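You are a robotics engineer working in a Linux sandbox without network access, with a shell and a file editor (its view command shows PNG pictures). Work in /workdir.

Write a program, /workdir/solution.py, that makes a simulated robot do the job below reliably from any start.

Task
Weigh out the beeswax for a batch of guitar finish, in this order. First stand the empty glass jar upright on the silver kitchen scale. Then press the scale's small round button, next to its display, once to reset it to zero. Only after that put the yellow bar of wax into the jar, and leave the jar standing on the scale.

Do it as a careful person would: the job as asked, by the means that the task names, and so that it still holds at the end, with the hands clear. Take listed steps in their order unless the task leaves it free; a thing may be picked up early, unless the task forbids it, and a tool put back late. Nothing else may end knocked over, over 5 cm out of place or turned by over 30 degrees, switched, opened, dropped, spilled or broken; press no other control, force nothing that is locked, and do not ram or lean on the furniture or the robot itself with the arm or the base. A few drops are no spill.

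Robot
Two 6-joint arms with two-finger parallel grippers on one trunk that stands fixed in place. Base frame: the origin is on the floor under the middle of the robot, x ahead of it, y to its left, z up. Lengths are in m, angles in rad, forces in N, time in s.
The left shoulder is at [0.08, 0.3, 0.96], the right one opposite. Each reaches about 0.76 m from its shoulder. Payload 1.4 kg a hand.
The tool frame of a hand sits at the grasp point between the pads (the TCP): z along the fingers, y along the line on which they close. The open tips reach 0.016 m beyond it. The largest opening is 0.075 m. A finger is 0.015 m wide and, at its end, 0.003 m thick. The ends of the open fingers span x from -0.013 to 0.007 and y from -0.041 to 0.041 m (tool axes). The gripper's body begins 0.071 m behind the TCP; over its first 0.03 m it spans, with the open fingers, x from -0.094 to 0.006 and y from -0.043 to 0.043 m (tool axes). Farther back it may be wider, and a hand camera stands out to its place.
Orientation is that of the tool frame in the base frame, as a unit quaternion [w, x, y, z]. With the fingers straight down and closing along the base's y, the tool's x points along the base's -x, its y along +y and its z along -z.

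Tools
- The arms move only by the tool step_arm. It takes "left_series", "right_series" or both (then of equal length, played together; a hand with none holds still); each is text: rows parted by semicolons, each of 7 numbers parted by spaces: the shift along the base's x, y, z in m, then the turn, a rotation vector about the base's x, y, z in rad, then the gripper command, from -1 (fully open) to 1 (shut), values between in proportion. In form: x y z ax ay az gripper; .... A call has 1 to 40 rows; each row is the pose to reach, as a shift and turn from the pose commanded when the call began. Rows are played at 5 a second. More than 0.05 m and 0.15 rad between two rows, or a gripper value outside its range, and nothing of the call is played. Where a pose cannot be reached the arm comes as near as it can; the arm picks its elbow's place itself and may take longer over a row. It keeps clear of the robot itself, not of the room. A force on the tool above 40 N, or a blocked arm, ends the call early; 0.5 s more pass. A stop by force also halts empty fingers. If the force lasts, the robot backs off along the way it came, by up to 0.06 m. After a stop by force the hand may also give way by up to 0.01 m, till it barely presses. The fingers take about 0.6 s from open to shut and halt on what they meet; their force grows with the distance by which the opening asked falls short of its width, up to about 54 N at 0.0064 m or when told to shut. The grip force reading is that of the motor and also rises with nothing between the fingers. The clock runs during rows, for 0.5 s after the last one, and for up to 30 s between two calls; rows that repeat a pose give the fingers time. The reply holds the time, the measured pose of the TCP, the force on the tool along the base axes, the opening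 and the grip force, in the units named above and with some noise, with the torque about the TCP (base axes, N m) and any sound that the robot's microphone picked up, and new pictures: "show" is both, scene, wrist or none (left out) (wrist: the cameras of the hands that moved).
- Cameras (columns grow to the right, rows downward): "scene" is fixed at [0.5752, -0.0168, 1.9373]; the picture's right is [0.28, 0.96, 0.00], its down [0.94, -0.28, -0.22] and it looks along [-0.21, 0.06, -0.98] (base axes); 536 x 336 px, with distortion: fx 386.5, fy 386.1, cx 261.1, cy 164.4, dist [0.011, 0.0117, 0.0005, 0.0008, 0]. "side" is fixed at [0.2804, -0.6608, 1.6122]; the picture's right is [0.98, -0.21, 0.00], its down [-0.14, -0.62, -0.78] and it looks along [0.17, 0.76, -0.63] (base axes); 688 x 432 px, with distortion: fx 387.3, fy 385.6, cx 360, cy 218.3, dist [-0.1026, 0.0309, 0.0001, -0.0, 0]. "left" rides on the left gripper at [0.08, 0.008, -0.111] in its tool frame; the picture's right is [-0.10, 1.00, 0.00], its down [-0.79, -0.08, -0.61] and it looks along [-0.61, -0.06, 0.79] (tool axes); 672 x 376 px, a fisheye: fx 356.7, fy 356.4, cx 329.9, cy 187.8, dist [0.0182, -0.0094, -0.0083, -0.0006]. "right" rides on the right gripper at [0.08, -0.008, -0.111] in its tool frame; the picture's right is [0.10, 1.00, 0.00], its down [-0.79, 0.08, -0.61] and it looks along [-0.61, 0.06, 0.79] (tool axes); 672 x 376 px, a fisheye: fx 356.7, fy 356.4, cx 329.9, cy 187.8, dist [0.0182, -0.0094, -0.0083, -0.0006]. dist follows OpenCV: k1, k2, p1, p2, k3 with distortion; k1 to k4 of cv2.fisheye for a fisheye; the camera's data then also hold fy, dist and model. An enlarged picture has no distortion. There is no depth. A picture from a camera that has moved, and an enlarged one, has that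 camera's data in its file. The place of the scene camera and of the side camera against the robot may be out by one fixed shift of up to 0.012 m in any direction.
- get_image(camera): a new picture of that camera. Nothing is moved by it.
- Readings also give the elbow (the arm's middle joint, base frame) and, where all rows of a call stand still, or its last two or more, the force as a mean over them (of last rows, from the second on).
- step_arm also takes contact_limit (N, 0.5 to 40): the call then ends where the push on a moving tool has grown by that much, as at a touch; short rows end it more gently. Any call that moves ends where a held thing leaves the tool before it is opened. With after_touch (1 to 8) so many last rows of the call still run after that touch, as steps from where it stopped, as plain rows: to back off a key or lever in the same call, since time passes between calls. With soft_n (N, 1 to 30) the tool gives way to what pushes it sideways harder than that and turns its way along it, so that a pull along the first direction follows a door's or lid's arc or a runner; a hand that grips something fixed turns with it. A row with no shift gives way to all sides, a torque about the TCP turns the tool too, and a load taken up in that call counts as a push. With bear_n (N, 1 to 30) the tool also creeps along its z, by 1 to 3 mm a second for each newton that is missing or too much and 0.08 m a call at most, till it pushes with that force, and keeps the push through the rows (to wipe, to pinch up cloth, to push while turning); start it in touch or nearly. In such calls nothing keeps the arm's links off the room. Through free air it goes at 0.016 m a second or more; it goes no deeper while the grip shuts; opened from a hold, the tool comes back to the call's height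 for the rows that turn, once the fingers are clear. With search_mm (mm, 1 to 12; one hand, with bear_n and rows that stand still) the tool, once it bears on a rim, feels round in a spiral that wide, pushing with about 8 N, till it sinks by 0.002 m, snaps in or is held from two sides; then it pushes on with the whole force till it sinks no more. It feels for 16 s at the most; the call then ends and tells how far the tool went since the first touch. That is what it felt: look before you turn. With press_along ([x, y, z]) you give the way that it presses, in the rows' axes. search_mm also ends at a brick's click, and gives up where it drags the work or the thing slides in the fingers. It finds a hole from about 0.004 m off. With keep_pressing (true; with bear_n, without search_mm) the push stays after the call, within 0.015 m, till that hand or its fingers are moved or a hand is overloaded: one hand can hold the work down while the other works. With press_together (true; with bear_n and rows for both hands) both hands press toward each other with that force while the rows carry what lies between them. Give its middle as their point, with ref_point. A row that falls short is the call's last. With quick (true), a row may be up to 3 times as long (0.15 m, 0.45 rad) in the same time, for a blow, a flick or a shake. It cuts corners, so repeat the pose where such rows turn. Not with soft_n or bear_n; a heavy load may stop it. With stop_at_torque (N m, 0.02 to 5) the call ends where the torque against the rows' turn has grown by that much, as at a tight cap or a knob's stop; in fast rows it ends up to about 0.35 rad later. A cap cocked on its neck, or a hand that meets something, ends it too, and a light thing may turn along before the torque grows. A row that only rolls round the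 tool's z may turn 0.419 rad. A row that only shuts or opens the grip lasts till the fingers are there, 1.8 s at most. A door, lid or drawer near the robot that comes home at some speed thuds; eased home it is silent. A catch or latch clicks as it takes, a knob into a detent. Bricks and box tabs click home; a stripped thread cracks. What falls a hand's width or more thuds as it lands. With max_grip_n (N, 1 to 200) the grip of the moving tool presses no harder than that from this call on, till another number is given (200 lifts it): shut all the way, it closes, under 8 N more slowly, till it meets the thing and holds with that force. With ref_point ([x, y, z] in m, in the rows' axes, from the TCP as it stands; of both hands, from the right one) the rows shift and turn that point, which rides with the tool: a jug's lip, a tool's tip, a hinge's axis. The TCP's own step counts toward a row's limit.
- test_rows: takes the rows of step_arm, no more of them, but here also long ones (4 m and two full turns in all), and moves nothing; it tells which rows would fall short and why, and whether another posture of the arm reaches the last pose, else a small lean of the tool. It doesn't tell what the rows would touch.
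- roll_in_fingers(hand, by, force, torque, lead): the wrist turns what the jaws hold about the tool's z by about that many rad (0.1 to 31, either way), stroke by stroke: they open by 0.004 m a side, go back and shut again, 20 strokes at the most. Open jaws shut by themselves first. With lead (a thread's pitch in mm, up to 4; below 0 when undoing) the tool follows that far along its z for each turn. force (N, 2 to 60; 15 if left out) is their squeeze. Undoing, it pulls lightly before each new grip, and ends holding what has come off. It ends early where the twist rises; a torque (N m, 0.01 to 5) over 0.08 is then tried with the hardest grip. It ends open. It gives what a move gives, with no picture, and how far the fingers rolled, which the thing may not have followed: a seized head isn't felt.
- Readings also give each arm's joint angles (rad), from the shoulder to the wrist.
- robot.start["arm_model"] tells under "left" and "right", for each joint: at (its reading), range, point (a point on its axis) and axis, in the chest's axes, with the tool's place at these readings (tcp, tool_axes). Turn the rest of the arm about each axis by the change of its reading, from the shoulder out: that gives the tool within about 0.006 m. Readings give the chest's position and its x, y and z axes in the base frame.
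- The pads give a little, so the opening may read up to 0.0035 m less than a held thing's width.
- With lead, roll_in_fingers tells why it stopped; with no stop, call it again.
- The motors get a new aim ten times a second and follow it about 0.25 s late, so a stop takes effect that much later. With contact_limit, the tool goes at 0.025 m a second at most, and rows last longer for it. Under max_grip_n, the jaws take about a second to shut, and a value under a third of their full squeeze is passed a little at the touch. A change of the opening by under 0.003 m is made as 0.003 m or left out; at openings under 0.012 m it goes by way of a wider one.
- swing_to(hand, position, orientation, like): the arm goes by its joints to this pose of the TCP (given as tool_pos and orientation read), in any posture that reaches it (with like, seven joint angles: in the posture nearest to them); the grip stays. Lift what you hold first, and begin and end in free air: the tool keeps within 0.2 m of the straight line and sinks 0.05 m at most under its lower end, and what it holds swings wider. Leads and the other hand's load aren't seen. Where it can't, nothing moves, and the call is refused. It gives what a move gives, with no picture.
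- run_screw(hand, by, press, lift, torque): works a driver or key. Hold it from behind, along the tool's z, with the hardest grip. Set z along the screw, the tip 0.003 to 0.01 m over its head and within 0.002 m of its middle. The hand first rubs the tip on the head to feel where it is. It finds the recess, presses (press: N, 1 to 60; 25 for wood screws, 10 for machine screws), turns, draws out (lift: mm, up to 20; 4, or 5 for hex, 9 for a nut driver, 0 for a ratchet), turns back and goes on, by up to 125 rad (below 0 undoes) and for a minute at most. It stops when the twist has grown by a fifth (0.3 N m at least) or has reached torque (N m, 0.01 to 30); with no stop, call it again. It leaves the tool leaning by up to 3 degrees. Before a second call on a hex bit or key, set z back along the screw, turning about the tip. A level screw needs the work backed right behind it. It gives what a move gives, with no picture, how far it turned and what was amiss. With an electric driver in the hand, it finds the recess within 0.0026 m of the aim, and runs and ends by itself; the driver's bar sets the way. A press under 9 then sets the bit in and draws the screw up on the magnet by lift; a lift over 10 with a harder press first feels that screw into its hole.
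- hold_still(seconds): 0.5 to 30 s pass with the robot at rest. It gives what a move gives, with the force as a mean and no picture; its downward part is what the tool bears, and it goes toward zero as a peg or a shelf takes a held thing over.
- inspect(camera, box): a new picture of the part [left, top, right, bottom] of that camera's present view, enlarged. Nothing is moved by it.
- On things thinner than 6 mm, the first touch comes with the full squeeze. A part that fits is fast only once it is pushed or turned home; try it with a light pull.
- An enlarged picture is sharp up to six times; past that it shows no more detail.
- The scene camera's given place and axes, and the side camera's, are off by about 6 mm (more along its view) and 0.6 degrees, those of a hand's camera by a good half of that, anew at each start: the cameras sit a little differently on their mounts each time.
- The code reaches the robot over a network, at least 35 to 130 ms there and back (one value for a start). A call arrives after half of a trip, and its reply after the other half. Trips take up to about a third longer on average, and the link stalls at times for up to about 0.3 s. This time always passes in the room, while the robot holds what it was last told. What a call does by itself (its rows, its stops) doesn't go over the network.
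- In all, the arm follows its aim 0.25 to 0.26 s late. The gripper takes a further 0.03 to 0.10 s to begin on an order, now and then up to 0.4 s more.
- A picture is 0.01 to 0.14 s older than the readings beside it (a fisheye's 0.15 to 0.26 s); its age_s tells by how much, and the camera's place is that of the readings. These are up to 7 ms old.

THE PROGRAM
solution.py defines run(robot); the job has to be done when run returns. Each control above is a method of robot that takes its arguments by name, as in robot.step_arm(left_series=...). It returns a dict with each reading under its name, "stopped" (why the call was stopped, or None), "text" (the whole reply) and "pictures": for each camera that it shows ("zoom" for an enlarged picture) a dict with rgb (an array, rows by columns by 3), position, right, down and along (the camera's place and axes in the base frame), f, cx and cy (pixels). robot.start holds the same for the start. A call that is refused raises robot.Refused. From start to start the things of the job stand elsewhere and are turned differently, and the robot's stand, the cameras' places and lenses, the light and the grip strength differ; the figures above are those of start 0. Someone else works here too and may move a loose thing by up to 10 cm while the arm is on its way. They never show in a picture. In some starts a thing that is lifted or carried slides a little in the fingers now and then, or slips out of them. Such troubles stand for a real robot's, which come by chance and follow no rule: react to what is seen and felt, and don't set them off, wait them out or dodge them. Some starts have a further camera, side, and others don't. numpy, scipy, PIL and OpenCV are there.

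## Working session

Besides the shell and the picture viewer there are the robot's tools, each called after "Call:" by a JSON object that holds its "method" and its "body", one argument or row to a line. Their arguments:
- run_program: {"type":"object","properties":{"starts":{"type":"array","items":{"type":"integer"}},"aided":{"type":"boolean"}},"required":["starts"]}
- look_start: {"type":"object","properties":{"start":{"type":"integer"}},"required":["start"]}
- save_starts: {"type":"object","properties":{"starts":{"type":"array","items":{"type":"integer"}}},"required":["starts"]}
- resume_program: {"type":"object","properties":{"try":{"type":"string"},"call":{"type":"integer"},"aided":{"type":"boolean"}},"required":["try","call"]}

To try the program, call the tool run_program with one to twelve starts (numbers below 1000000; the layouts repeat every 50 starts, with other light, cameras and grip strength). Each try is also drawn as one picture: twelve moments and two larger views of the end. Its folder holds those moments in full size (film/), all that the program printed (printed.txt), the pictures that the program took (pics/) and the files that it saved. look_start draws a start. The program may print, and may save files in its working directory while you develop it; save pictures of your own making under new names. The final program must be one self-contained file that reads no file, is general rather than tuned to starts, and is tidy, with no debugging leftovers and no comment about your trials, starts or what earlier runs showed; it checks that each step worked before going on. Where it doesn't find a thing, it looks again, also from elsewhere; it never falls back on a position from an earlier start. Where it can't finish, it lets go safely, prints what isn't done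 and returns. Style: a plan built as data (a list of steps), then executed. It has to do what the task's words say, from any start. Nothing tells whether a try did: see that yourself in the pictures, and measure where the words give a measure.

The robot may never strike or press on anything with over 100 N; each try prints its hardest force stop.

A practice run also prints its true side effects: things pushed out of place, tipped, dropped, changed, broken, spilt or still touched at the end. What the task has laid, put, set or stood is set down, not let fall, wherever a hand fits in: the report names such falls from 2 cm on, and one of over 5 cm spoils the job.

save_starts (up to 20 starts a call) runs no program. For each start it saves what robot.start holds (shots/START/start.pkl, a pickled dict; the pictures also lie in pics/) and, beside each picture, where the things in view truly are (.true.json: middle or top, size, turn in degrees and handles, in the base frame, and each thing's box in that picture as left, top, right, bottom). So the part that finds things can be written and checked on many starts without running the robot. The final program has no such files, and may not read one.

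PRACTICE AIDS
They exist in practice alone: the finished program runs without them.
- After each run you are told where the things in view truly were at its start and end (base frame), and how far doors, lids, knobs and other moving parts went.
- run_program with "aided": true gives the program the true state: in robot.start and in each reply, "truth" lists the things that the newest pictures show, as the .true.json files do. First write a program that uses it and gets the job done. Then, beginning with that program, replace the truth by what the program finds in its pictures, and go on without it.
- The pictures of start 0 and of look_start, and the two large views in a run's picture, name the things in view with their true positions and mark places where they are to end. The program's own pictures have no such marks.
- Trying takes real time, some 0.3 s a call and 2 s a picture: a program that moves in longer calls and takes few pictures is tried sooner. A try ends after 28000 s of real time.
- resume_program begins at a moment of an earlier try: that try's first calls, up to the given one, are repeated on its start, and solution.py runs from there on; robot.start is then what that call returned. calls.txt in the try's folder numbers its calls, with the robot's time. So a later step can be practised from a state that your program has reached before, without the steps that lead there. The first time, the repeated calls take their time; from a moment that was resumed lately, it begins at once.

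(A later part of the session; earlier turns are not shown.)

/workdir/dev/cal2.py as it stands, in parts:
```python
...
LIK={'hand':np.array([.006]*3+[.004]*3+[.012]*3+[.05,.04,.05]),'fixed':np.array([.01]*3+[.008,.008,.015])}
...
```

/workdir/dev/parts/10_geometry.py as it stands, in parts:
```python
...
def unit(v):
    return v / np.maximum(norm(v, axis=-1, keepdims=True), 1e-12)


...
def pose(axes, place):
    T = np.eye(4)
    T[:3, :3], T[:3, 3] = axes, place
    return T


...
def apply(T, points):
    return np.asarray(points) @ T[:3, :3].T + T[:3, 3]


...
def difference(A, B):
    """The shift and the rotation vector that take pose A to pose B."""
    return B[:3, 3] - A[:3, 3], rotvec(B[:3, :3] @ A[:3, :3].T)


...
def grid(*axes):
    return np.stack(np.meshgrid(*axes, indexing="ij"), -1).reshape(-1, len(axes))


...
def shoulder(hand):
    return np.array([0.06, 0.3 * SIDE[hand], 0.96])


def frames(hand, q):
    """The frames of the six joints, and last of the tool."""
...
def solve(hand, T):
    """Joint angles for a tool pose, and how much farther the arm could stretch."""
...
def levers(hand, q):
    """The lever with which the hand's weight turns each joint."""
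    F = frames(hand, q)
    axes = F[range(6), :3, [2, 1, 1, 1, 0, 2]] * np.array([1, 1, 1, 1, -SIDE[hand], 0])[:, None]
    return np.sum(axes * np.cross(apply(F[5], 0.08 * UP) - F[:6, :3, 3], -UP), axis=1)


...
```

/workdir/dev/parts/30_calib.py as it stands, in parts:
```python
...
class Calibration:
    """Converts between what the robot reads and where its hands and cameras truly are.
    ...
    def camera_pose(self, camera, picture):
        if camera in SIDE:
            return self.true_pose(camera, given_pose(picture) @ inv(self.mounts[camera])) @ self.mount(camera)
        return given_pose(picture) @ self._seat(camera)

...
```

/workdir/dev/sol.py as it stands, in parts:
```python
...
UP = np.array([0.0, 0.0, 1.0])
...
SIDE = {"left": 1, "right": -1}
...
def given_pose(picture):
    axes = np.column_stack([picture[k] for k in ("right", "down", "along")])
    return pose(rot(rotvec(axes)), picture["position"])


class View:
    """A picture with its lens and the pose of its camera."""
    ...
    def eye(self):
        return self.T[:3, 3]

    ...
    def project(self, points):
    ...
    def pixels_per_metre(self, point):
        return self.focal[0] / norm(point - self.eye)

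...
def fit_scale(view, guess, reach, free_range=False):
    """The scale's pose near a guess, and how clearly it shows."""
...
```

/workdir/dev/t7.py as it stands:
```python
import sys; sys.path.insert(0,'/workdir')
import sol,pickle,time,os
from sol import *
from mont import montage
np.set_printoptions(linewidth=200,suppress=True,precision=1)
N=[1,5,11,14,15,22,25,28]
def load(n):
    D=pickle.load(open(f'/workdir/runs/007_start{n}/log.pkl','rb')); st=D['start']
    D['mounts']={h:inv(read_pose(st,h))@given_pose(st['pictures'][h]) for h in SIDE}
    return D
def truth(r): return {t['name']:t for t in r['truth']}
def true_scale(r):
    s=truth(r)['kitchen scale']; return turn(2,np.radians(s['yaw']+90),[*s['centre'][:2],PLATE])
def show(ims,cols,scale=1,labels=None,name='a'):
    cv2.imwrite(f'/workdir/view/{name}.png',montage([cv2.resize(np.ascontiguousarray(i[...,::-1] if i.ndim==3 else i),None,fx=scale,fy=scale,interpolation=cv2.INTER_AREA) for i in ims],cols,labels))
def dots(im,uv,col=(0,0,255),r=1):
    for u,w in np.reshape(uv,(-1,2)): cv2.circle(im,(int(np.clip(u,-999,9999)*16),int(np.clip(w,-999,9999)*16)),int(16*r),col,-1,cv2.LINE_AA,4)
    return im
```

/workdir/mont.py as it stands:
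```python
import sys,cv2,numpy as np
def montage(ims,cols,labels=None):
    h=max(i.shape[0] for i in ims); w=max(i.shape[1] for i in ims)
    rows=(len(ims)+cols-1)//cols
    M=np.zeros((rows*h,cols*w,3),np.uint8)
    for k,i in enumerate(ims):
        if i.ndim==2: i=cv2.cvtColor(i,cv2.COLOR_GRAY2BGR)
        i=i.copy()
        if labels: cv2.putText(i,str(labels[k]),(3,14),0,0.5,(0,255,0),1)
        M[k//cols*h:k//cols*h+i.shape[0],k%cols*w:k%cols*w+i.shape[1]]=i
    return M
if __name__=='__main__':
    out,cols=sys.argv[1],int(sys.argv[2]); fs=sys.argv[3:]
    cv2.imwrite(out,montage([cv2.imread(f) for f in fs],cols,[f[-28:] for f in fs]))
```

View /workdir/view/a.png

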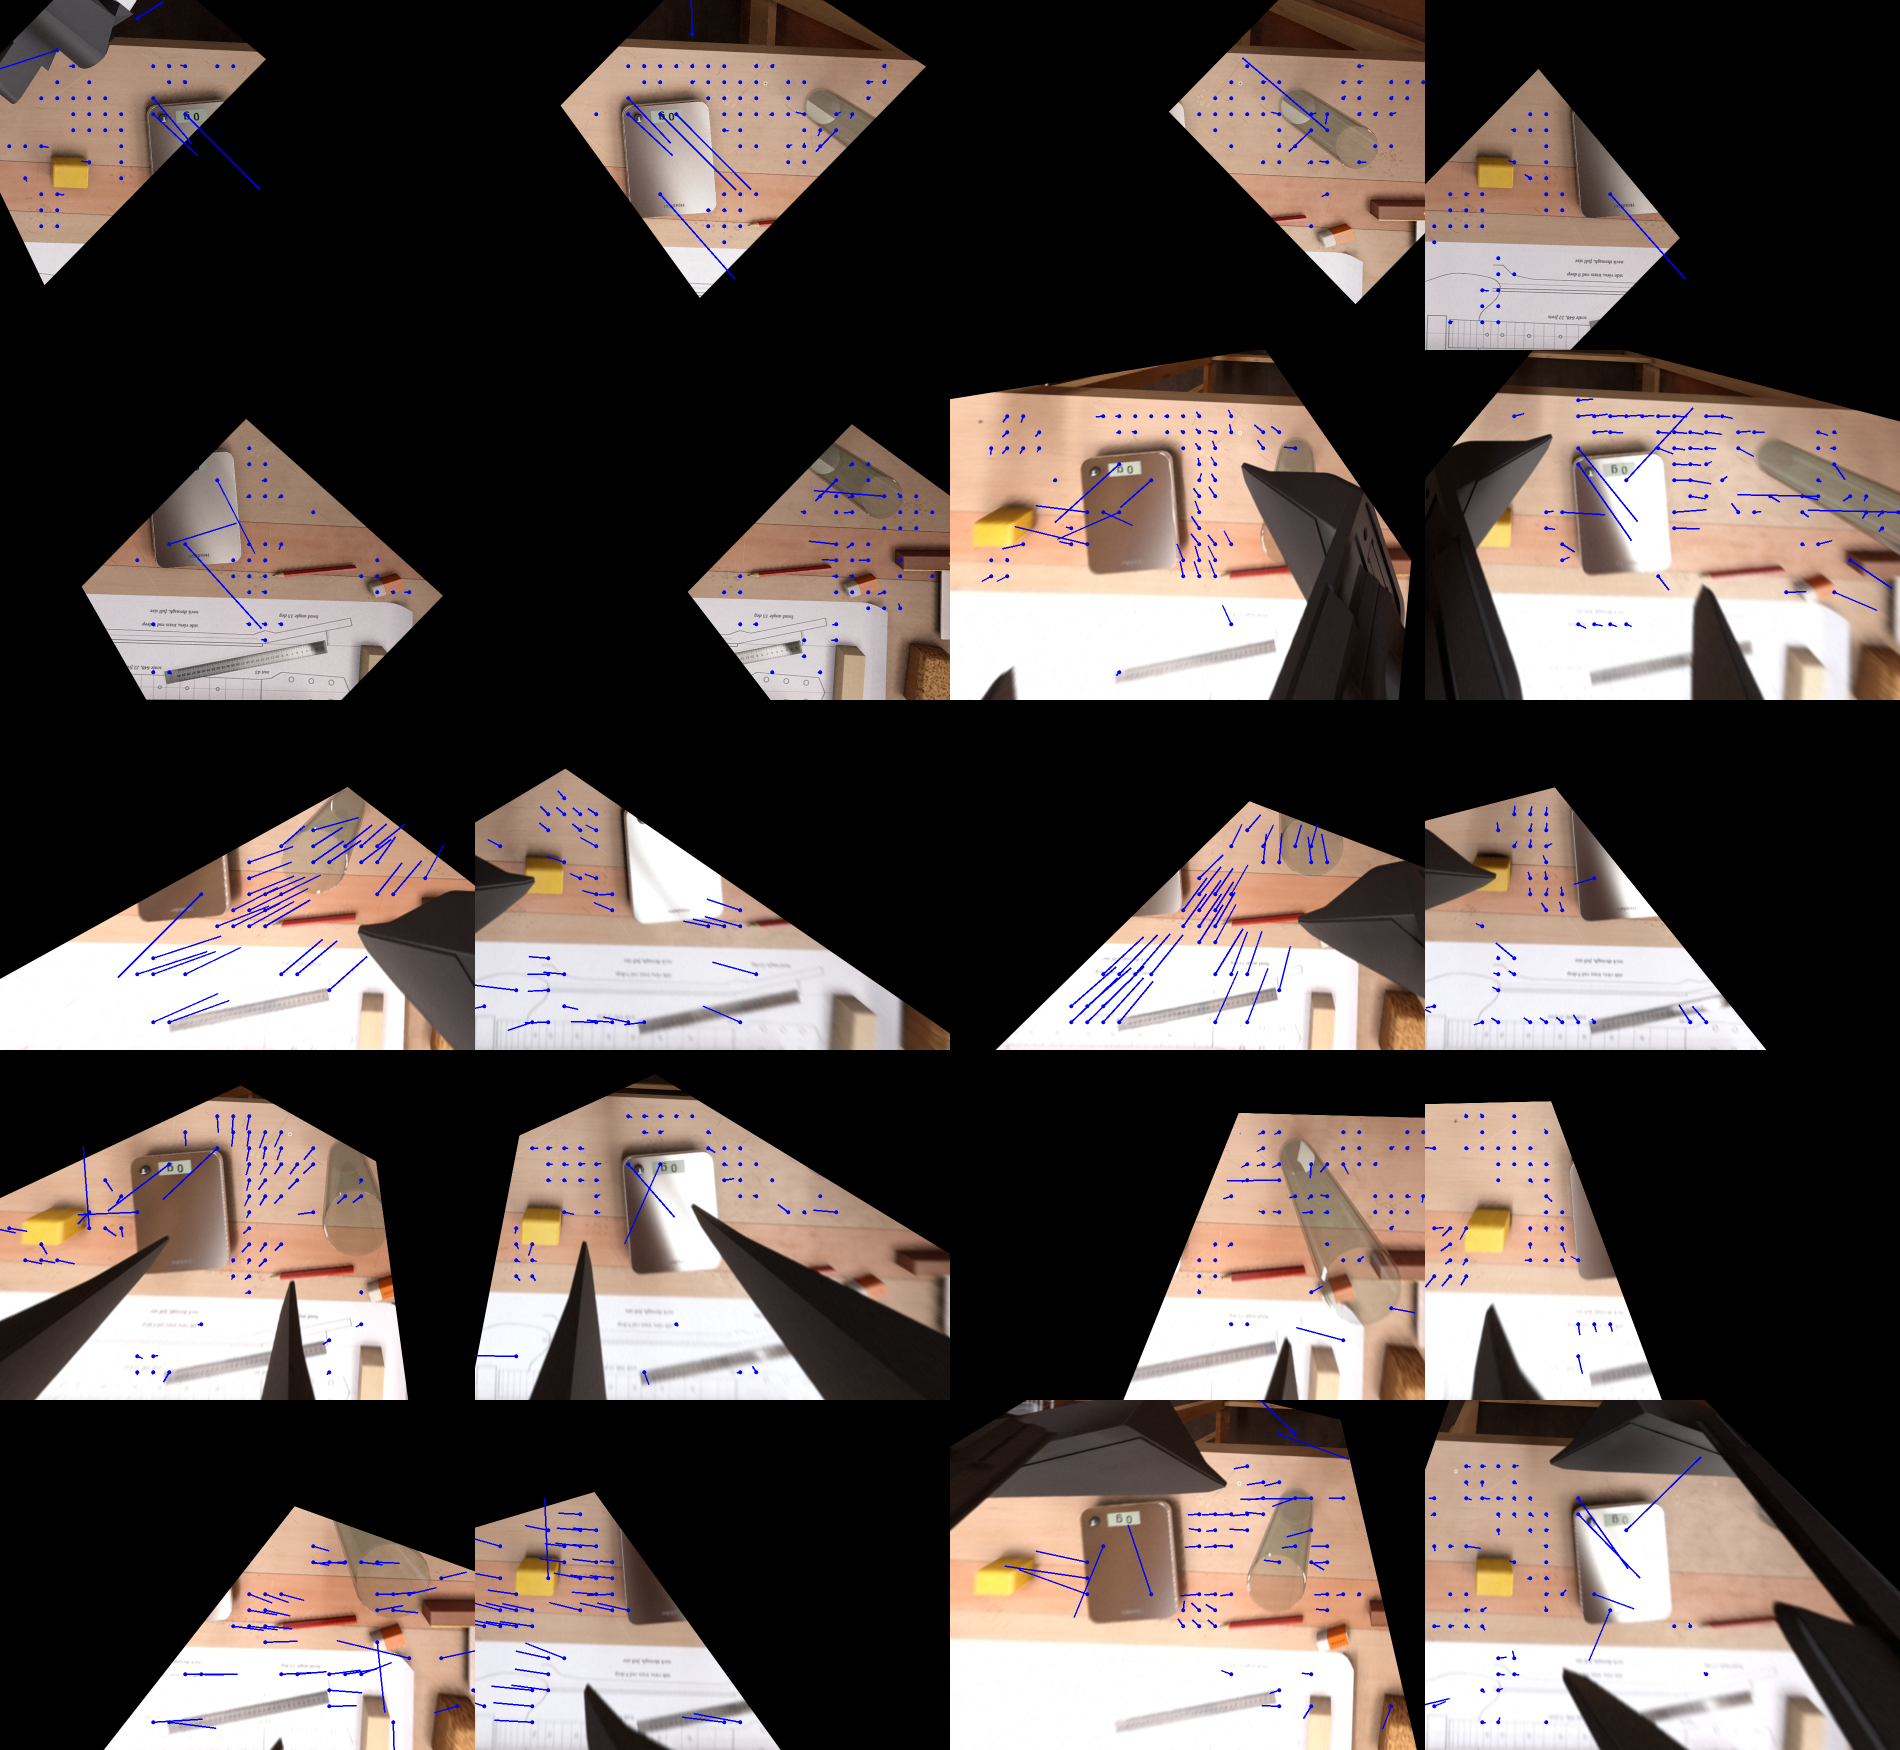

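```bash
cd /workdir/dev && cat > cal4.py <<'E'
from cal2 import *
def land(T,r): d=np.einsum("...ij,...j->...i",T[...,:3,:3],r); return T[...,:2,3]+d[:,:2]*((BENCH-T[...,2,3])/d[:,2])[:,None]
mv=lambda T,x:pose(rot(x[:3])@T[:3,:3],T[:3,3]+x[3:6])
OUT=[]
for n in N:
    D=load(n); E,(A,B,pa,pb,P,e)=pickle.load(open(f'c7_{n}.pkl','rb')); m=Calibration(D['mounts'],E); shots=D['shots']; S=true_scale(D['start'])
    cams=np.array([c for c,_ in shots]); fx=~np.isin(cams,list(SIDE))
    # scale corners as seen
    obs=[]; K=grid([-.1,.1],[-.08,.08],[0])
    for c,k,r,p in D['views']:
        if k=='scale': v=View(p,m.camera_pose(c,p)); T,q=fit_scale(v,S,.03); obs.append((c,p,v.project(apply(T,K)),v.pixels_per_metre(T[:3,3])))
    sel=fx[A]&fx[B]&(e<2)
    def mod(x): return Calibration(D['mounts'],{**E,'scene':x[:6]*LIK['fixed'],'side':x[6:]*LIK['fixed']})
    def res(x):
        mm=mod(x); T=np.array([mm.camera_pose(c,p) for c,p in shots if c not in SIDE])
        o=1000*(land(T[A[sel]],pa[sel])-land(T[B[sel]],pb[sel])).ravel()
        return np.concatenate([np.sign(o)*np.sqrt(np.log1p((o/.3)**2)),x]+[((View(p,mm.camera_pose(c,p)).project(apply(S,K))-uv)/d/.001).ravel() for c,p,uv,d in obs])
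    x=least_squares(res,np.concatenate([E['scene']/LIK['fixed'],E['side']/LIK['fixed']])).x; mm=mod(x); print(n,x)
    T0=np.array([mm.camera_pose(c,p) for c,p in shots])
    for k,(c,p) in enumerate(shots):
        s=(B==k)&fx[A]
        if c not in SIDE or s.sum()<15: continue
        X=np.column_stack([land(T0[A[s]],pa[s]),np.full(s.sum(),BENCH)]); r=unit(pb[s])
        f=lambda y:400*(unit(apply(inv(mv(T0[k],y)),X))-r).ravel()
        y=np.zeros(6)
        for tol in(10,2,.3): R=least_squares(f,y,loss='cauchy',f_scale=tol); y=R.x
        err=norm(f(y).reshape(-1,3),axis=1); info=R.jac.T@R.jac/.25**2; sd=np.sqrt(np.diag(inv(info)))
        read=given_pose(p)@inv(D['mounts'][c]); Tc=mv(T0[k],y); q=solve(c,read)[0]; dq=solve(c,Tc@inv(D['mounts'][c]))[0]-q
        OUT.append(dict(n=n,hand=c,k=k,q=q,T=Tc,info=info,mount=D['mounts'][c],good=(err<.6).sum(),dq=dq,sd=sd,med=np.median(err)))
pickle.dump(OUT,open('free.pkl','wb'))
for o in sorted(OUT,key=lambda o:(o['n'],o['hand'],o['k'])):
    if o['n'] in(14,28): print(o['n'],o['hand'][0],o['k'],o['good'],'%.2f'%o['med'],'q',o['q'].round(1),'dq',np.array2string(np.degrees(o['dq']),precision=2,floatmode='fixed',sign=' '),'sd %.2f %.1f'%(np.degrees(norm(o['sd'][:3])),1000*norm(o['sd'][3:])))
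E
time python cal4.py
```

```text
1 [ 0.4 -0.1  0.1 -0.2 -0.4  0.  -0.   0.5  0.1 -0.2  0.6  0.6]
5 [-0.5  0.1  0.5 -0.2 -0.2  0.6 -0.7 -0.2 -0.3  0.2  0.5  0.3]
11 [-0.2  0.8  0.8 -0.2  0.  -0.  -0.2 -0.   0.   0.7  1.2 -0.3]
14 [-0.4 -0.4 -0.4 -0.   0.5 -0.2  0.3 -0.1 -0.1  0.6  0.5  0.3]
15 [ 0.2  1.1 -0.   0.5  0.9 -0.   0.1  0.4 -0.1 -0.2  0.5  0.9]
22 [-0.5  0.4 -0.1  0.2  0.2 -0.1  0.2  0.3  0.5  0.2  0.5  0.6]
25 [-0.3 -0.7 -0.1  0.1 -0.2  0.4 -0.   0.3 -0.5 -0.2  0.5 -0.2]
28 [ 0.4  0.   0.8  0.4 -0.2  0.3  0.3  0.3  0.1 -0.6  0.7 -0. ]
14 l 12 48 0.21 q [-0.1  0.1  1.4  1.4  0.8  0.3] dq [ 1.06  0.39  1.09 -1.43  0.85  3.47] sd 0.05 0.4
14 l 14 25 0.22 q [-0.4  0.3  1.3  1.   0.7  0.5] dq [ 1.06  1.34 -0.31 -0.76  0.80  3.37] sd 0.08 0.7
14 l 16 33 0.13 q [-0.1  0.2  1.5  0.7  1.1  1. ] dq [ 0.19  2.31 -1.65  1.11  0.86  1.89] sd 0.07 0.5
14 l 18 42 0.17 q [ 0.3  0.4  1.   1.3  1.5 -0.1] dq [ 0.05  1.46 -0.11  0.33  0.78  1.79] sd 0.05 0.3
14 l 20 30 0.38 q [0.6 0.3 1.2 1.4 2.4 0.7] dq [-1.33  1.02  0.29 -0.62  0.52 -0.04] sd 0.07 0.5
14 l 22 29 0.26 q [0.5 0.4 1.  1.1 2.3 0.1] dq [-0.68  2.00 -1.53  0.78  0.21  0.51] sd 0.07 0.5
14 l 24 29 0.26 q [ 0.6 -0.4  1.8  1.1  2.1 -0.9] dq [-0.77  0.74  1.81 -1.29  0.32  0.67] sd 0.07 0.7
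14 l 26 32 0.24 q [-0.1  0.2  1.2  1.1  1.2 -1.9] dq [ 0.82  0.57  1.22 -0.50  0.81  2.51] sd 0.07 0.5
14 l 28 38 0.23 q [-0.2  0.1  1.4  1.   0.9 -1.8] dq [ 1.26  0.39  1.40 -1.04  1.19  2.99] sd 0.06 0.5
14 l 30 38 0.24 q [ 0.  -0.2  1.6  1.1  1.4 -0.2] dq [ 0.50  1.05  0.92 -0.58  0.85  2.23] sd 0.06 0.4
14 r 13 63 0.18 q [-0.1  0.1  1.4  1.4  0.8  0.3] dq [-0.04  0.05 -0.96  0.70  1.07  0.36] sd 0.05 0.5
14 r 15 31 0.13 q [-0.4  0.3  1.3  1.   0.7  0.5] dq [ 0.09  0.62 -1.74  1.23  0.72  0.30] sd 0.06 0.6
14 r 17 22 0.14 q [-0.1  0.2  1.4  0.7  1.1  1. ] dq [-0.10  0.25 -1.28  0.94  0.72  0.54] sd 0.08 0.8
14 r 19 58 0.13 q [ 0.3  0.4  1.   1.3  1.5 -0.1] dq [ 0.55 -0.24 -0.24  0.12  1.09  1.06] sd 0.04 0.3
14 r 21 45 0.20 q [0.6 0.3 1.2 1.4 2.4 0.7] dq [ 0.46 -0.15 -0.06 -0.40  0.97  0.82] sd 0.05 0.4
14 r 23 45 0.14 q [0.5 0.4 1.  1.1 2.3 0.1] dq [ 0.83  0.08 -0.38  0.03  0.98  1.04] sd 0.05 0.4
14 r 25 62 0.14 q [ 0.6 -0.4  1.8  1.1  2.1 -0.9] dq [ 1.22 -0.83  0.38  0.38  1.53  1.65] sd 0.04 0.4
14 r 27 46 0.17 q [-0.1  0.2  1.3  1.1  1.2 -1.9] dq [ 0.13 -1.11  1.22 -0.20  0.96  0.56] sd 0.05 0.4
14 r 29 40 0.14 q [-0.2  0.1  1.4  1.   0.9 -1.8] dq [ 0.19 -1.08  1.01  0.12  0.98  0.45] sd 0.05 0.5
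14 r 31 61 0.17 q [ 0.  -0.1  1.6  1.1  1.4 -0.2] dq [ 0.32 -0.42 -0.23  0.19  0.93  0.85] sd 0.04 0.3
28 l 11 55 0.16 q [-0.1  0.1  1.4  1.4  0.8  0.3] dq [-1.74 -1.00  0.34 -0.95 -2.74 -0.32] sd 0.05 0.4
28 l 13 29 0.20 q [-0.4  0.3  1.2  1.   0.7  0.5] dq [-1.46 -0.13 -0.71 -0.40 -3.21 -0.37] sd 0.10 0.7
28 l 15 32 0.14 q [-0.1  0.2  1.4  0.7  1.1  1. ] dq [-1.66 -1.15  0.46 -1.45 -3.53  0.50] sd 0.09 0.7
28 l 17 52 0.21 q [ 0.3  0.4  1.   1.3  1.5 -0.1] dq [-0.67 -2.38  2.80 -2.98 -2.73  1.31] sd 0.04 0.4
28 l 19 49 0.18 q [0.6 0.3 1.2 1.4 2.4 0.7] dq [-0.66 -2.50  2.90 -3.62 -2.94  1.15] sd 0.05 0.4
28 l 21 32 0.20 q [0.5 0.4 1.  1.1 2.3 0.2] dq [-0.42 -2.52  3.37 -3.70 -3.05  1.29] sd 0.07 0.5
28 l 23 36 0.27 q [ 0.6 -0.4  1.8  1.1  2.1 -0.9] dq [-0.02 -2.32  1.36 -1.56 -2.49  2.05] sd 0.08 0.7
28 l 25 38 0.19 q [-0.1  0.2  1.3  1.1  1.2 -1.9] dq [-1.08 -2.67  3.13 -2.80 -2.62  0.74] sd 0.07 0.6
28 l 27 47 0.13 q [-0.2  0.1  1.4  1.   0.9 -1.8] dq [-1.17 -2.24  2.06 -1.71 -2.82  0.42] sd 0.05 0.4
28 l 29 48 0.22 q [ 0.  -0.2  1.6  1.1  1.4 -0.2] dq [-1.34 -1.73  0.83 -1.80 -3.01  0.72] sd 0.06 0.5
28 r 12 54 0.19 q [-0.1  0.1  1.4  1.4  0.8  0.3] dq [ 1.11  2.48 -1.83  1.71  2.09  3.06] sd 0.05 0.4
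28 r 14 31 0.12 q [-0.4  0.3  1.2  1.   0.7  0.5] dq [ 1.55  2.87 -2.93  2.21  2.41  3.61] sd 0.05 0.5
28 r 16 31 0.11 q [-0.1  0.2  1.4  0.7  1.1  1. ] dq [ 0.59  3.63 -3.67  3.81  2.26  1.99] sd 0.07 0.6
28 r 18 45 0.16 q [ 0.3  0.4  1.   1.3  1.5 -0.1] dq [ 0.07  3.71 -4.37  4.18  1.67  1.52] sd 0.04 0.3
28 r 20 41 0.17 q [0.6 0.3 1.2 1.4 2.4 0.7] dq [-1.31  2.56 -2.46  1.75  1.46 -0.85] sd 0.06 0.4
28 r 22 34 0.17 q [0.5 0.4 1.  1.1 2.3 0.2] dq [-0.38  3.90 -4.86  3.90  1.29  0.40] sd 0.06 0.5
28 r 24 49 0.18 q [ 0.6 -0.4  1.8  1.1  2.1 -0.9] dq [-1.14  1.65  0.73  0.46  0.74  0.15] sd 0.06 0.6
28 r 26 40 0.12 q [-0.1  0.2  1.2  1.1  1.2 -1.9] dq [ 1.09  2.04 -1.00  2.50  1.81  2.44] sd 0.05 0.4
28 r 28 43 0.16 q [-0.2  0.1  1.4  1.   0.9 -1.8] dq [ 1.40  1.84 -0.46  1.80  2.07  2.80] sd 0.05 0.4
28 r 30 45 0.15 q [ 0.  -0.2  1.6  1.1  1.4 -0.2] dq [ 0.78  2.53 -1.05  1.87  1.87  2.24] sd 0.05 0.4
real	0m5.619s
user	0m5.492s
sys	0m0.285s
```

```bash
cd /workdir/dev && cat > cal5.py <<'E'
from t7 import *
OUT=[o for o in pickle.load(open('free.pkl','rb')) if o['good']>=15 and o['med']<.45]
AX=[2,1,1,1,0,2]
def feats(o):
    h,q=o['hand'],o['q']; F=frames(h,q); C=F[-1]@o['mount']; p=C[:3,3]; s=SIDE[h]; f={}
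    tw=lambda w,at:np.concatenate([w,np.cross(w,p-at)]); sl=lambda v:np.concatenate([[0,0,0],v])
    sg=[-s,1,1,1,-s,-s]; lev=levers(h,q)
    for j in range(6):
        J=tw(sg[j]*F[j,:3,AX[j]],F[j,:3,3]); f[f'off{j+1}']=J*.04; f[f'gain{j+1}']=J*(q[j]-[0,0,1.4,1,1.57,0][j])*.02
        if 0<j<5: f[f'sag{j+1}']=J*lev[j]*.05
        if 'dir' in o: f[f'back{j+1}']=J*o['dir'][j]*.005
        for a in range(3):
            f[f'sh{j+1}{"xyz"[a]}']=sl(F[j,:3,a])*.01
            if a!=AX[j]: f[f'tilt{j+1}{"xyz"[a]}']=tw(F[j,:3,a],F[j,:3,3])*.01
    f['sag6']=tw(F[5,:3,2],F[5,:3,3])*np.dot(F[5,:3,2],np.cross(F[5,:3,0],-UP))*.01
    for a in range(3):
        f['base'+'xyz'[a]]=sl(np.eye(3)[a])*.01; f['bt'+'xyz'[a]]=tw(np.eye(3)[a],shoulder(h))*.01
        f['mr'+'xyz'[a]]=tw(F[-1,:3,a],p)*.01; f['ms'+'xyz'[a]]=sl(F[-1,:3,a])*.01
    return f
groups={}
for o in OUT: groups.setdefault((o['n'],o['hand']),[]).append(o)
for g in groups.values():
    h=g[0]['hand']
    def r(x): return np.concatenate([np.concatenate(difference(frames(h,o['q']+x)[-1]@o['mount'],o['T'])[::-1])*[1,1,1,3,3,3] for o in g])
    x=least_squares(r,np.zeros(6)).x; prev=np.array([-.7,-.39,1.7,1.46,1.57,0])
    for o in g:
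        o['dir']=np.sign(o['q']-prev); prev=o['q']
        o['x0']=x; o['q']=o['q']+x; o['y']=np.concatenate(difference(frames(h,o['q'])[-1]@o['mount'],o['T'])[::-1]); o['f']=feats(o)
        o['W']=np.linalg.cholesky(inv(inv(o['info'])+np.diag([.0003]*3+[.0001]*3)**2)).T
def fit(names,show=False):
    tot=0;chi=0;cnt=0;X=[];R=[]
    for g in groups.values():
        A=np.vstack([o['W']@np.array([o['f'][k] for k in names]).T for o in g]); y=np.concatenate([o['W']@o['y'] for o in g])
        H=A.T@A+np.eye(len(names)); x=np.linalg.solve(H,A.T@y); e=y-A@x
        tot+=e@e+x@x+np.linalg.slogdet(H)[1]; chi+=e@e; cnt+=len(e)-len(names); X.append(x); R+=[o['y']-np.array([o['f'][k] for k in names]).T@x for o in g]
    if show:
        for k,m,s in zip(names,np.mean(X,0),np.std(X,0)): print('   %s %.2f +- %.2f'%(k,m,s),end='')
        print('\n rms',np.degrees(np.std(R,0)[:3])*100,np.std(R,0)[3:]*1000)
    return tot,chi/cnt
if __name__=='__main__':
  names=[f'off{j}' for j in range(1,7)]+[a+b for a in('mr','ms') for b in 'xyz']
  print(len(OUT),fit(names,True))
  for _ in range(9):
    sc=sorted((fit(names+[k]),k) for k in OUT[0]['f'] if k not in names); print([(k,round(s[0]),round(s[1],2)) for s,k in sc[:4]]); names.append(sc[0][1])
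  fit(names,True)
E
python cal5.py
```

```text
   off1 -0.04 +- 0.10   off2 -0.11 +- 0.29   off3 0.01 +- 0.31   off4 0.10 +- 0.40   off5 0.02 +- 0.10   off6 -0.04 +- 0.09   mrx -0.11 +- 0.36   mry -0.12 +- 0.28   mrz -0.03 +- 0.05   msx -0.17 +- 0.32   msy 0.16 +- 0.24   msz 0.20 +- 0.69
 rms [19.  17.5 15.3] [1.1 1.6 1.9]
158 (np.float64(42694.43240400005), np.float64(54.12301105428248))
[('basex', 21323, np.float64(26.21)), ('sh3z', 31791, np.float64(40.37)), ('sh3x', 32151, np.float64(40.4)), ('back1', 32348, np.float64(41.14))]
[('back1', 13883, np.float64(16.34)), ('basey', 16865, np.float64(20.45)), ('sh3z', 17880, np.float64(21.88)), ('sh3x', 18081, np.float64(21.91))]
[('basey', 9882, np.float64(10.88)), ('bty', 11720, np.float64(13.52)), ('tilt4x', 11802, np.float64(13.6)), ('sh1y', 11817, np.float64(13.6))]
[('bty', 7971, np.float64(8.23)), ('tilt5y', 8492, np.float64(8.96)), ('gain6', 9194, np.float64(9.92)), ('sag5', 9196, np.float64(10.02))]
[('sag5', 7065, np.float64(6.95)), ('gain5', 7182, np.float64(7.06)), ('tilt5y', 7268, np.float64(7.23)), ('gain6', 7333, np.float64(7.26))]
[('sag2', 5340, np.float64(4.28)), ('gain4', 5508, np.float64(4.53)), ('sag3', 5664, np.float64(4.8)), ('sag4', 5818, np.float64(5.06))]
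[('sag4', 4777, np.float64(3.37)), ('sag3', 4875, np.float64(3.52)), ('gain4', 4903, np.float64(3.53)), ('back2', 5001, np.float64(3.67))]
[('back6', 4520, np.float64(2.84)), ('gain6', 4606, np.float64(2.97)), ('back2', 4630, np.float64(3.05)), ('btx', 4639, np.float64(3.12))]
[('gain3', 4412, np.float64(2.57)), ('sh3x', 4435, np.float64(2.66)), ('btx', 4439, np.float64(2.66)), ('sh2z', 4444, np.float64(2.6))]
   off1 0.03 +- 0.17   off2 -0.31 +- 0.79   off3 0.47 +- 0.87   off4 -0.08 +- 0.21   off5 -0.03 +- 0.11   off6 0.02 +- 0.14   mrx -0.19 +- 0.29   mry 0.03 +- 0.30   mrz -0.03 +- 0.05   msx -0.16 +- 0.28   msy 0.13 +- 0.24   msz 0.20 +- 0.35   basex 0.38 +- 0.87   back1 -0.44 +- 0.04   basey 0.03 +- 0.30   bty -1.52 +- 0.68   sag5 2.09 +- 0.28   sag2 0.48 +- 0.16   sag4 0.87 +- 0.30   back6 -0.16 +- 0.05   gain3 0.05 +- 0.15
 rms [4.7 5.5 4.2] [0.3 0.3 0.5]
```

```bash
cd /workdir/dev && cat > cal6.py <<'E'
from cal5 import *
np.set_printoptions(precision=2)
for g in groups.values():
    for o in g:
        p=(frames(o['hand'],o['q'])[-1]@o['mount'])[:3,3]
        for a in range(3): w=np.eye(3)[a]; o['f']['tr'+'xyz'[a]]=np.concatenate([w,np.cross(w,p-[0,0,.96])])*.02
def gfit(arm,start,glob,show=False):
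    cols={}; rows=[];y=[]
    for (n,h),g in groups.items():
        for o in g:
            r={cols.setdefault(key,len(cols)):o['W']@o['f'][key[0]] for key in [(k,n,h) for k in arm]+[(k,n) for k in start]+[(k,) for k in glob]}
            rows.append(r); y.append(o['W']@o['y'])
    A=np.zeros((len(rows),6,len(cols)))
    for i,r in enumerate(rows):
        for c,v in r.items(): A[i,:,c]=v
    A=A.reshape(-1,len(cols)); y=np.concatenate(y); H=A.T@A+np.eye(len(cols)); x=np.linalg.solve(H,A.T@y); e=y-A@x
    if show:
        sd=np.sqrt(np.diag(inv(H)))
        print('  '.join('%s %.2f(%.2f)'%(k,x[cols[k,]],sd[cols[k,]]) for k in glob))
        for k in start: print(k,np.array([x[cols[k,n]] for n in N]),'sd %.2f'%sd[cols[k,N[0]]])
        for k in arm:
            z=lambda n,h:np.degrees(x[cols[k,n,h]]*.04+groups[n,h][0]['x0'][int(k[3])-1]) if k[:3]=='off' else x[cols[k,n,h]]
            print(k,*[np.array([z(n,h) for n in N]) for h in SIDE],'sd %.2f'%sd[cols[k,N[0],'left']])
    return round(e@e+x@x+np.linalg.slogdet(H)[1]),round(e@e/(len(y)-len(cols)),2)
arm=[f'off{j}' for j in range(1,7)]+[a+b for a in('mr','ms') for b in 'xyz']
glob=[f'sag{j}' for j in range(2,7)]+[f'back{j}' for j in range(1,7)]
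if __name__=='__main__':
  print(gfit(arm,[],glob))
  print(gfit(arm,['basex','basey','trz'],glob))
  st=['basex','basey','basez','trx','try','trz']
  print(gfit(arm,st,glob,True))
  print(gfit(arm+['basex','basey','basez','btx','bty'],[],glob))
  K=[k for k in OUT[0]['f'] if k not in arm]
  print(sorted((gfit(arm+[k],st,glob),k) for k in K)[:8])
  print(sorted((gfit(arm,st,glob+[k]),k) for k in K if k not in glob)[:8])
E
python cal6.py
```

```text
(30990, np.float64(39.07))
(9257, np.float64(9.88))
sag2 0.51(0.02)  sag3 -0.15(0.08)  sag4 0.56(0.08)  sag5 1.61(0.04)  sag6 0.12(0.01)  back1 -0.40(0.01)  back2 -0.04(0.01)  back3 0.04(0.01)  back4 -0.04(0.01)  back5 0.03(0.01)  back6 -0.09(0.01)
basex [ 1.19  1.06 -0.12  0.24  0.45  0.65  0.71  0.47] sd 0.03
basey [ 0.22  0.43 -0.15 -0.2   0.14  0.12 -0.03  0.32] sd 0.02
basez [-0.45 -0.75 -0.2  -0.24 -0.6  -0.35 -0.13 -0.66] sd 0.05
trx [ 0.06 -0.03  0.04  0.01  0.16 -0.01  0.04  0.25] sd 0.02
try [-0.91 -0.57 -0.75 -0.56 -0.82 -0.84 -0.49 -0.18] sd 0.03
trz [-0.51 -1.16 -1.22 -0.58 -0.59 -2.01  1.14  1.94] sd 0.03
off1 [-0.59 -1.54 -1.16 -1.06 -1.52 -2.99  0.81  1.79] [ 0.14  0.46  1.28  1.22  1.16  2.07 -1.58 -2.27] sd 0.02
off2 [ 0.16 -0.21 -0.33 -0.36 -0.22  0.06 -0.29 -0.71] [ 0.25 -0.34 -0.04 -0.08 -0.09  0.25 -0.33 -0.81] sd 0.03
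off3 [ 0.7   0.2   0.96  0.55  0.43  0.83  0.23 -0.61] [ 0.   -0.52 -0.1  -0.13 -0.31 -0.34  0.85 -0.24] sd 0.08
off4 [ 3.33  4.6   1.62  1.72  1.5   4.23 -0.05 -1.85] [ 2.6   1.31 -1.97 -0.09  0.38 -0.94  3.29  4.66] sd 0.05
off5 [-0.48 -1.09  1.61  0.27 -2.33 -1.59 -1.66 -2.66] [-0.41 -2.09 -1.04  1.12  1.72 -0.82  0.66  1.75] sd 0.01
off6 [ 0.9   2.04 -1.51  1.37 -0.28 -1.6  -3.61  1.57] [ 0.61 -1.77 -0.39  1.    4.9  -1.61  0.92  1.25] sd 0.24
mrx [-0.25  0.12 -0.37 -0.15  0.52 -0.62  0.24  0.46] [-0.59 -0.13 -0.55 -0.31 -0.23 -0.3  -0.54  0.08] sd 0.02
mry [ 0.14 -0.32 -0.26 -0.19  0.43  0.32 -0.49  0.19] [-0.24  0.16  0.36  0.07 -0.24  0.08  0.02 -0.5 ] sd 0.02
mrz [-0.04 -0.11 -0.03  0.05 -0.11  0.05  0.07 -0.03] [-0.05 -0.12 -0.02 -0.02 -0.01 -0.09 -0.03 -0.07] sd 0.96
msx [ 0.12 -0.67 -0.13 -0.14  0.71 -0.28 -0.32 -0.24] [ 0.18 -0.17  0.11 -0.19 -0.18 -0.32 -0.25 -0.17] sd 0.01
msy [ 0.06  0.34  0.29 -0.1   0.38 -0.21 -0.36 -0.1 ] [0.2  0.42 0.21 0.23 0.03 0.45 0.18 0.12] sd 0.12
msz [ 0.07  0.56  0.41  0.81 -0.44  0.35  0.16 -0.08] [-0.11 -0.49 -0.29 -0.11 -0.33 -0.12 -0.15  0.19] sd 0.02
(5950, np.float64(5.26))
(3944, np.float64(2.24))
[((4639, np.float64(3.36)), 'basey'), ((4671, np.float64(3.37)), 'trz'), ((5138, np.float64(4.07)), 'tilt4x'), ((5184, np.float64(4.07)), 'sh1y'), ((5184, np.float64(4.07)), 'sh2y'), ((5184, np.float64(4.07)), 'sh3y'), ((5184, np.float64(4.07)), 'sh4y'), ((5348, np.float64(4.43)), 'bty')]
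[((5851, np.float64(5.11)), 'sh4x'), ((5851, np.float64(5.11)), 'sh5x'), ((5852, np.float64(5.12)), 'gain1'), ((5865, np.float64(5.12)), 'gain5'), ((5916, np.float64(5.21)), 'btx'), ((5927, np.float64(5.22)), 'sh4z'), ((5927, np.float64(5.23)), 'gain4'), ((5933, np.float64(5.23)), 'sh5y')]
```

```bash
cd /workdir/dev && cat > cal7.py <<'E'
from cal6 import *
a2=arm+['basex','basey','basez']
print(gfit(a2+['btx','bty'],[],glob,True))
print(gfit(a2,[],glob,True))
K=[k for k in OUT[0]['f'] if k not in a2]
print(sorted((gfit(a2+[k],[],glob),k) for k in K)[:8])
print(sorted((gfit(a2,[],glob+[k]),k) for k in K if k not in glob)[:8])
E
python cal7.py | sed 's/np.float64//g'
```

```text
sag2 0.51(0.02)  sag3 0.06(0.08)  sag4 0.63(0.09)  sag5 2.01(0.05)  sag6 0.06(0.01)  back1 -0.43(0.01)  back2 -0.08(0.01)  back3 0.01(0.01)  back4 -0.04(0.01)  back5 -0.01(0.01)  back6 -0.12(0.01)
off1 [ 0.05 -0.01  0.32 -0.31 -0.64 -0.6  -0.44 -0.24] [-0.35 -0.64 -0.05  0.62  0.67 -0.16 -0.21  0.16] sd 0.01
off2 [ 0.08 -0.36 -0.11  0.15  0.16  0.69 -0.21 -0.57] [ 0.59  0.11  0.04 -0.12  0.05  0.02 -0.07 -0.47] sd 0.03
off3 [ 0.48  0.34  0.83  0.18  0.71  0.66  0.52 -0.21] [0.37 0.6  0.3  0.44 0.57 0.15 0.51 0.59] sd 0.10
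off4 [ 3.31  4.18  1.46  1.78  0.85  4.13 -0.58 -2.64] [ 1.93 -0.15 -2.64 -0.91 -0.86 -1.7   3.37  3.52] sd 0.08
off5 [-0.55 -1.17  1.55  0.19 -2.32 -1.7  -1.69 -2.67] [-0.49 -2.17 -1.09  1.07  1.68 -0.9   0.61  1.65] sd 0.01
off6 [ 0.97  2.24 -1.39  1.5  -0.12 -1.43 -3.54  1.73] [ 0.75 -1.49 -0.29  1.08  5.09 -1.5   1.02  1.51] sd 0.24
mrx [-0.28 -0.04 -0.37 -0.11  0.44 -0.53  0.21  0.35] [-0.59 -0.12 -0.52 -0.25 -0.15 -0.26 -0.53  0.09] sd 0.03
mry [ 0.15 -0.32 -0.21 -0.09  0.52  0.42 -0.48  0.19] [-0.2   0.28  0.38  0.07 -0.21  0.06  0.07 -0.43] sd 0.02
mrz [-0.05 -0.12 -0.04  0.04 -0.12  0.03  0.07 -0.04] [-0.04 -0.09 -0.01 -0.02 -0.   -0.08 -0.02 -0.05] sd 0.96
msx [ 0.11 -0.68 -0.16 -0.19  0.65 -0.33 -0.33 -0.26] [ 0.16 -0.24  0.09 -0.2  -0.21 -0.32 -0.27 -0.21] sd 0.01
msy [ 0.04  0.26  0.27 -0.1   0.32 -0.2  -0.39 -0.19] [0.23 0.48 0.24 0.27 0.11 0.49 0.19 0.18] sd 0.12
msz [ 0.16  0.72  0.51  0.87 -0.25  0.41  0.29  0.16] [ 0.06 -0.22 -0.11  0.06 -0.05  0.06 -0.1   0.41] sd 0.03
basex [ 1.45  1.62  0.52  0.54  0.56  1.8  -0.13 -0.99] [ 0.68 -0.01 -1.06 -0.32 -0.26 -0.77  1.36  1.37] sd 0.04
basey [ 0.27  0.58 -0.15 -0.13  0.34  0.04  0.22  0.85] [-0.04 -0.09 -0.46 -0.43 -0.26 -0.31 -0.    0.21] sd 0.03
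basez [-0.2  -0.33  0.01 -0.23 -0.05 -0.28  0.28  0.03] [-0.03  0.02  0.25  0.32  0.11  0.25 -0.12 -0.2 ] sd 0.09
btx [0.27 0.09 0.2  0.15 0.26 0.21 0.16 0.52] [-0.05 -0.27 -0.04 -0.1   0.25 -0.22 -0.01  0.27] sd 0.06
bty [-1.62 -0.71 -1.83 -1.96 -2.07 -2.81 -1.06 -0.26] [-2.34 -1.91 -1.59 -0.97 -1.66 -1.18 -1.39 -0.89] sd 0.07
(3944, (2.24))
sag2 0.50(0.02)  sag3 -1.36(0.07)  sag4 1.62(0.08)  sag5 0.23(0.03)  sag6 0.00(0.01)  back1 -0.34(0.01)  back2 -0.10(0.01)  back3 0.07(0.01)  back4 0.03(0.01)  back5 0.12(0.01)  back6 0.07(0.01)
off1 [ 0.02 -0.02  0.28 -0.32 -0.71 -0.62 -0.45 -0.24] [-0.39 -0.72 -0.08  0.64  0.69 -0.17 -0.22  0.21] sd 0.01
off2 [-0.68 -0.6  -0.97 -0.74 -0.77 -0.61 -0.61 -0.46] [-0.59 -0.72 -0.72 -0.47 -0.68 -0.43 -0.66 -0.81] sd 0.03
off3 [1.77 1.49 2.25 1.45 2.22 2.12 1.65 0.48] [2.02 2.04 1.86 1.63 2.14 1.32 1.85 2.  ] sd 0.09
off4 [ 3.01  3.95  1.05  1.46  0.3   3.59 -0.8  -2.51] [ 1.32 -0.6  -3.18 -1.18 -1.49 -1.93  2.95  3.03] sd 0.08
off5 [-0.35 -1.05  1.72  0.37 -2.13 -1.5  -1.53 -2.4 ] [-0.34 -1.98 -0.96  1.22  1.72 -0.71  0.72  1.68] sd 0.01
off6 [ 0.84  2.2  -1.53  1.4  -0.3  -1.57 -3.62  1.58] [ 0.63 -1.68 -0.37  1.04  5.12 -1.61  0.98  1.61] sd 0.24
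mrx [-0.32  0.   -0.44 -0.2   0.32 -0.72  0.18  0.33] [-0.52 -0.01 -0.47 -0.24 -0.16 -0.21 -0.5   0.06] sd 0.02
mry [ 0.06 -0.32 -0.3  -0.21  0.39  0.25 -0.51  0.27] [-0.33  0.19  0.29  0.03 -0.31  0.01  0.   -0.48] sd 0.02
mrz [-0.03 -0.12 -0.02  0.05 -0.09  0.05  0.08 -0.03] [-0.06 -0.12 -0.02 -0.02  0.   -0.09 -0.03 -0.04] sd 0.96
msx [ 0.16 -0.68 -0.12 -0.14  0.7  -0.26 -0.33 -0.31] [ 0.21 -0.21  0.12 -0.19 -0.17 -0.3  -0.25 -0.19] sd 0.01
msy [ 0.04  0.28  0.26 -0.12  0.28 -0.26 -0.39 -0.18] [0.25 0.51 0.25 0.28 0.12 0.5  0.2  0.17] sd 0.12
msz [-0.02  0.52  0.34  0.71 -0.37  0.31  0.11 -0.05] [-0.1  -0.39 -0.31 -0.12 -0.21 -0.14 -0.25  0.25] sd 0.03
basex [ 1.48  1.64  0.54  0.54  0.51  1.72 -0.11 -0.95] [ 0.68 -0.02 -1.04 -0.3  -0.3  -0.75  1.33  1.35] sd 0.04
basey [ 0.13  0.5  -0.29 -0.23  0.19 -0.07  0.11  0.66] [ 0.08  0.09 -0.35 -0.35 -0.27 -0.18  0.07  0.17] sd 0.02
basez [-0.19 -0.47  0.11 -0.16  0.19  0.02  0.19 -0.34] [ 0.21  0.19  0.37  0.24  0.31  0.19 -0.06 -0.15] sd 0.09
(8223, (8.56))
[((4042, (2.47)), 'try'), ((4054, (2.47)), 'bty'), ((6636, (6.29)), 'tilt5y'), ((7148, (6.98)), 'gain6'), ((7166, (7.03)), 'gain1'), ((7262, (7.12)), 'gain5'), ((7630, (7.78)), 'sag5'), ((7907, (8.11)), 'tilt4z')]
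[((5383, (4.5)), 'bty'), ((5383, (4.5)), 'try'), ((6874, (6.64)), 'tilt5y'), ((7042, (6.88)), 'gain6'), ((7111, (6.95)), 'gain1'), ((7891, (8.07)), 'gain5'), ((8023, (8.26)), 'sh4z'), ((8112, (8.32)), 'gain2')]
```

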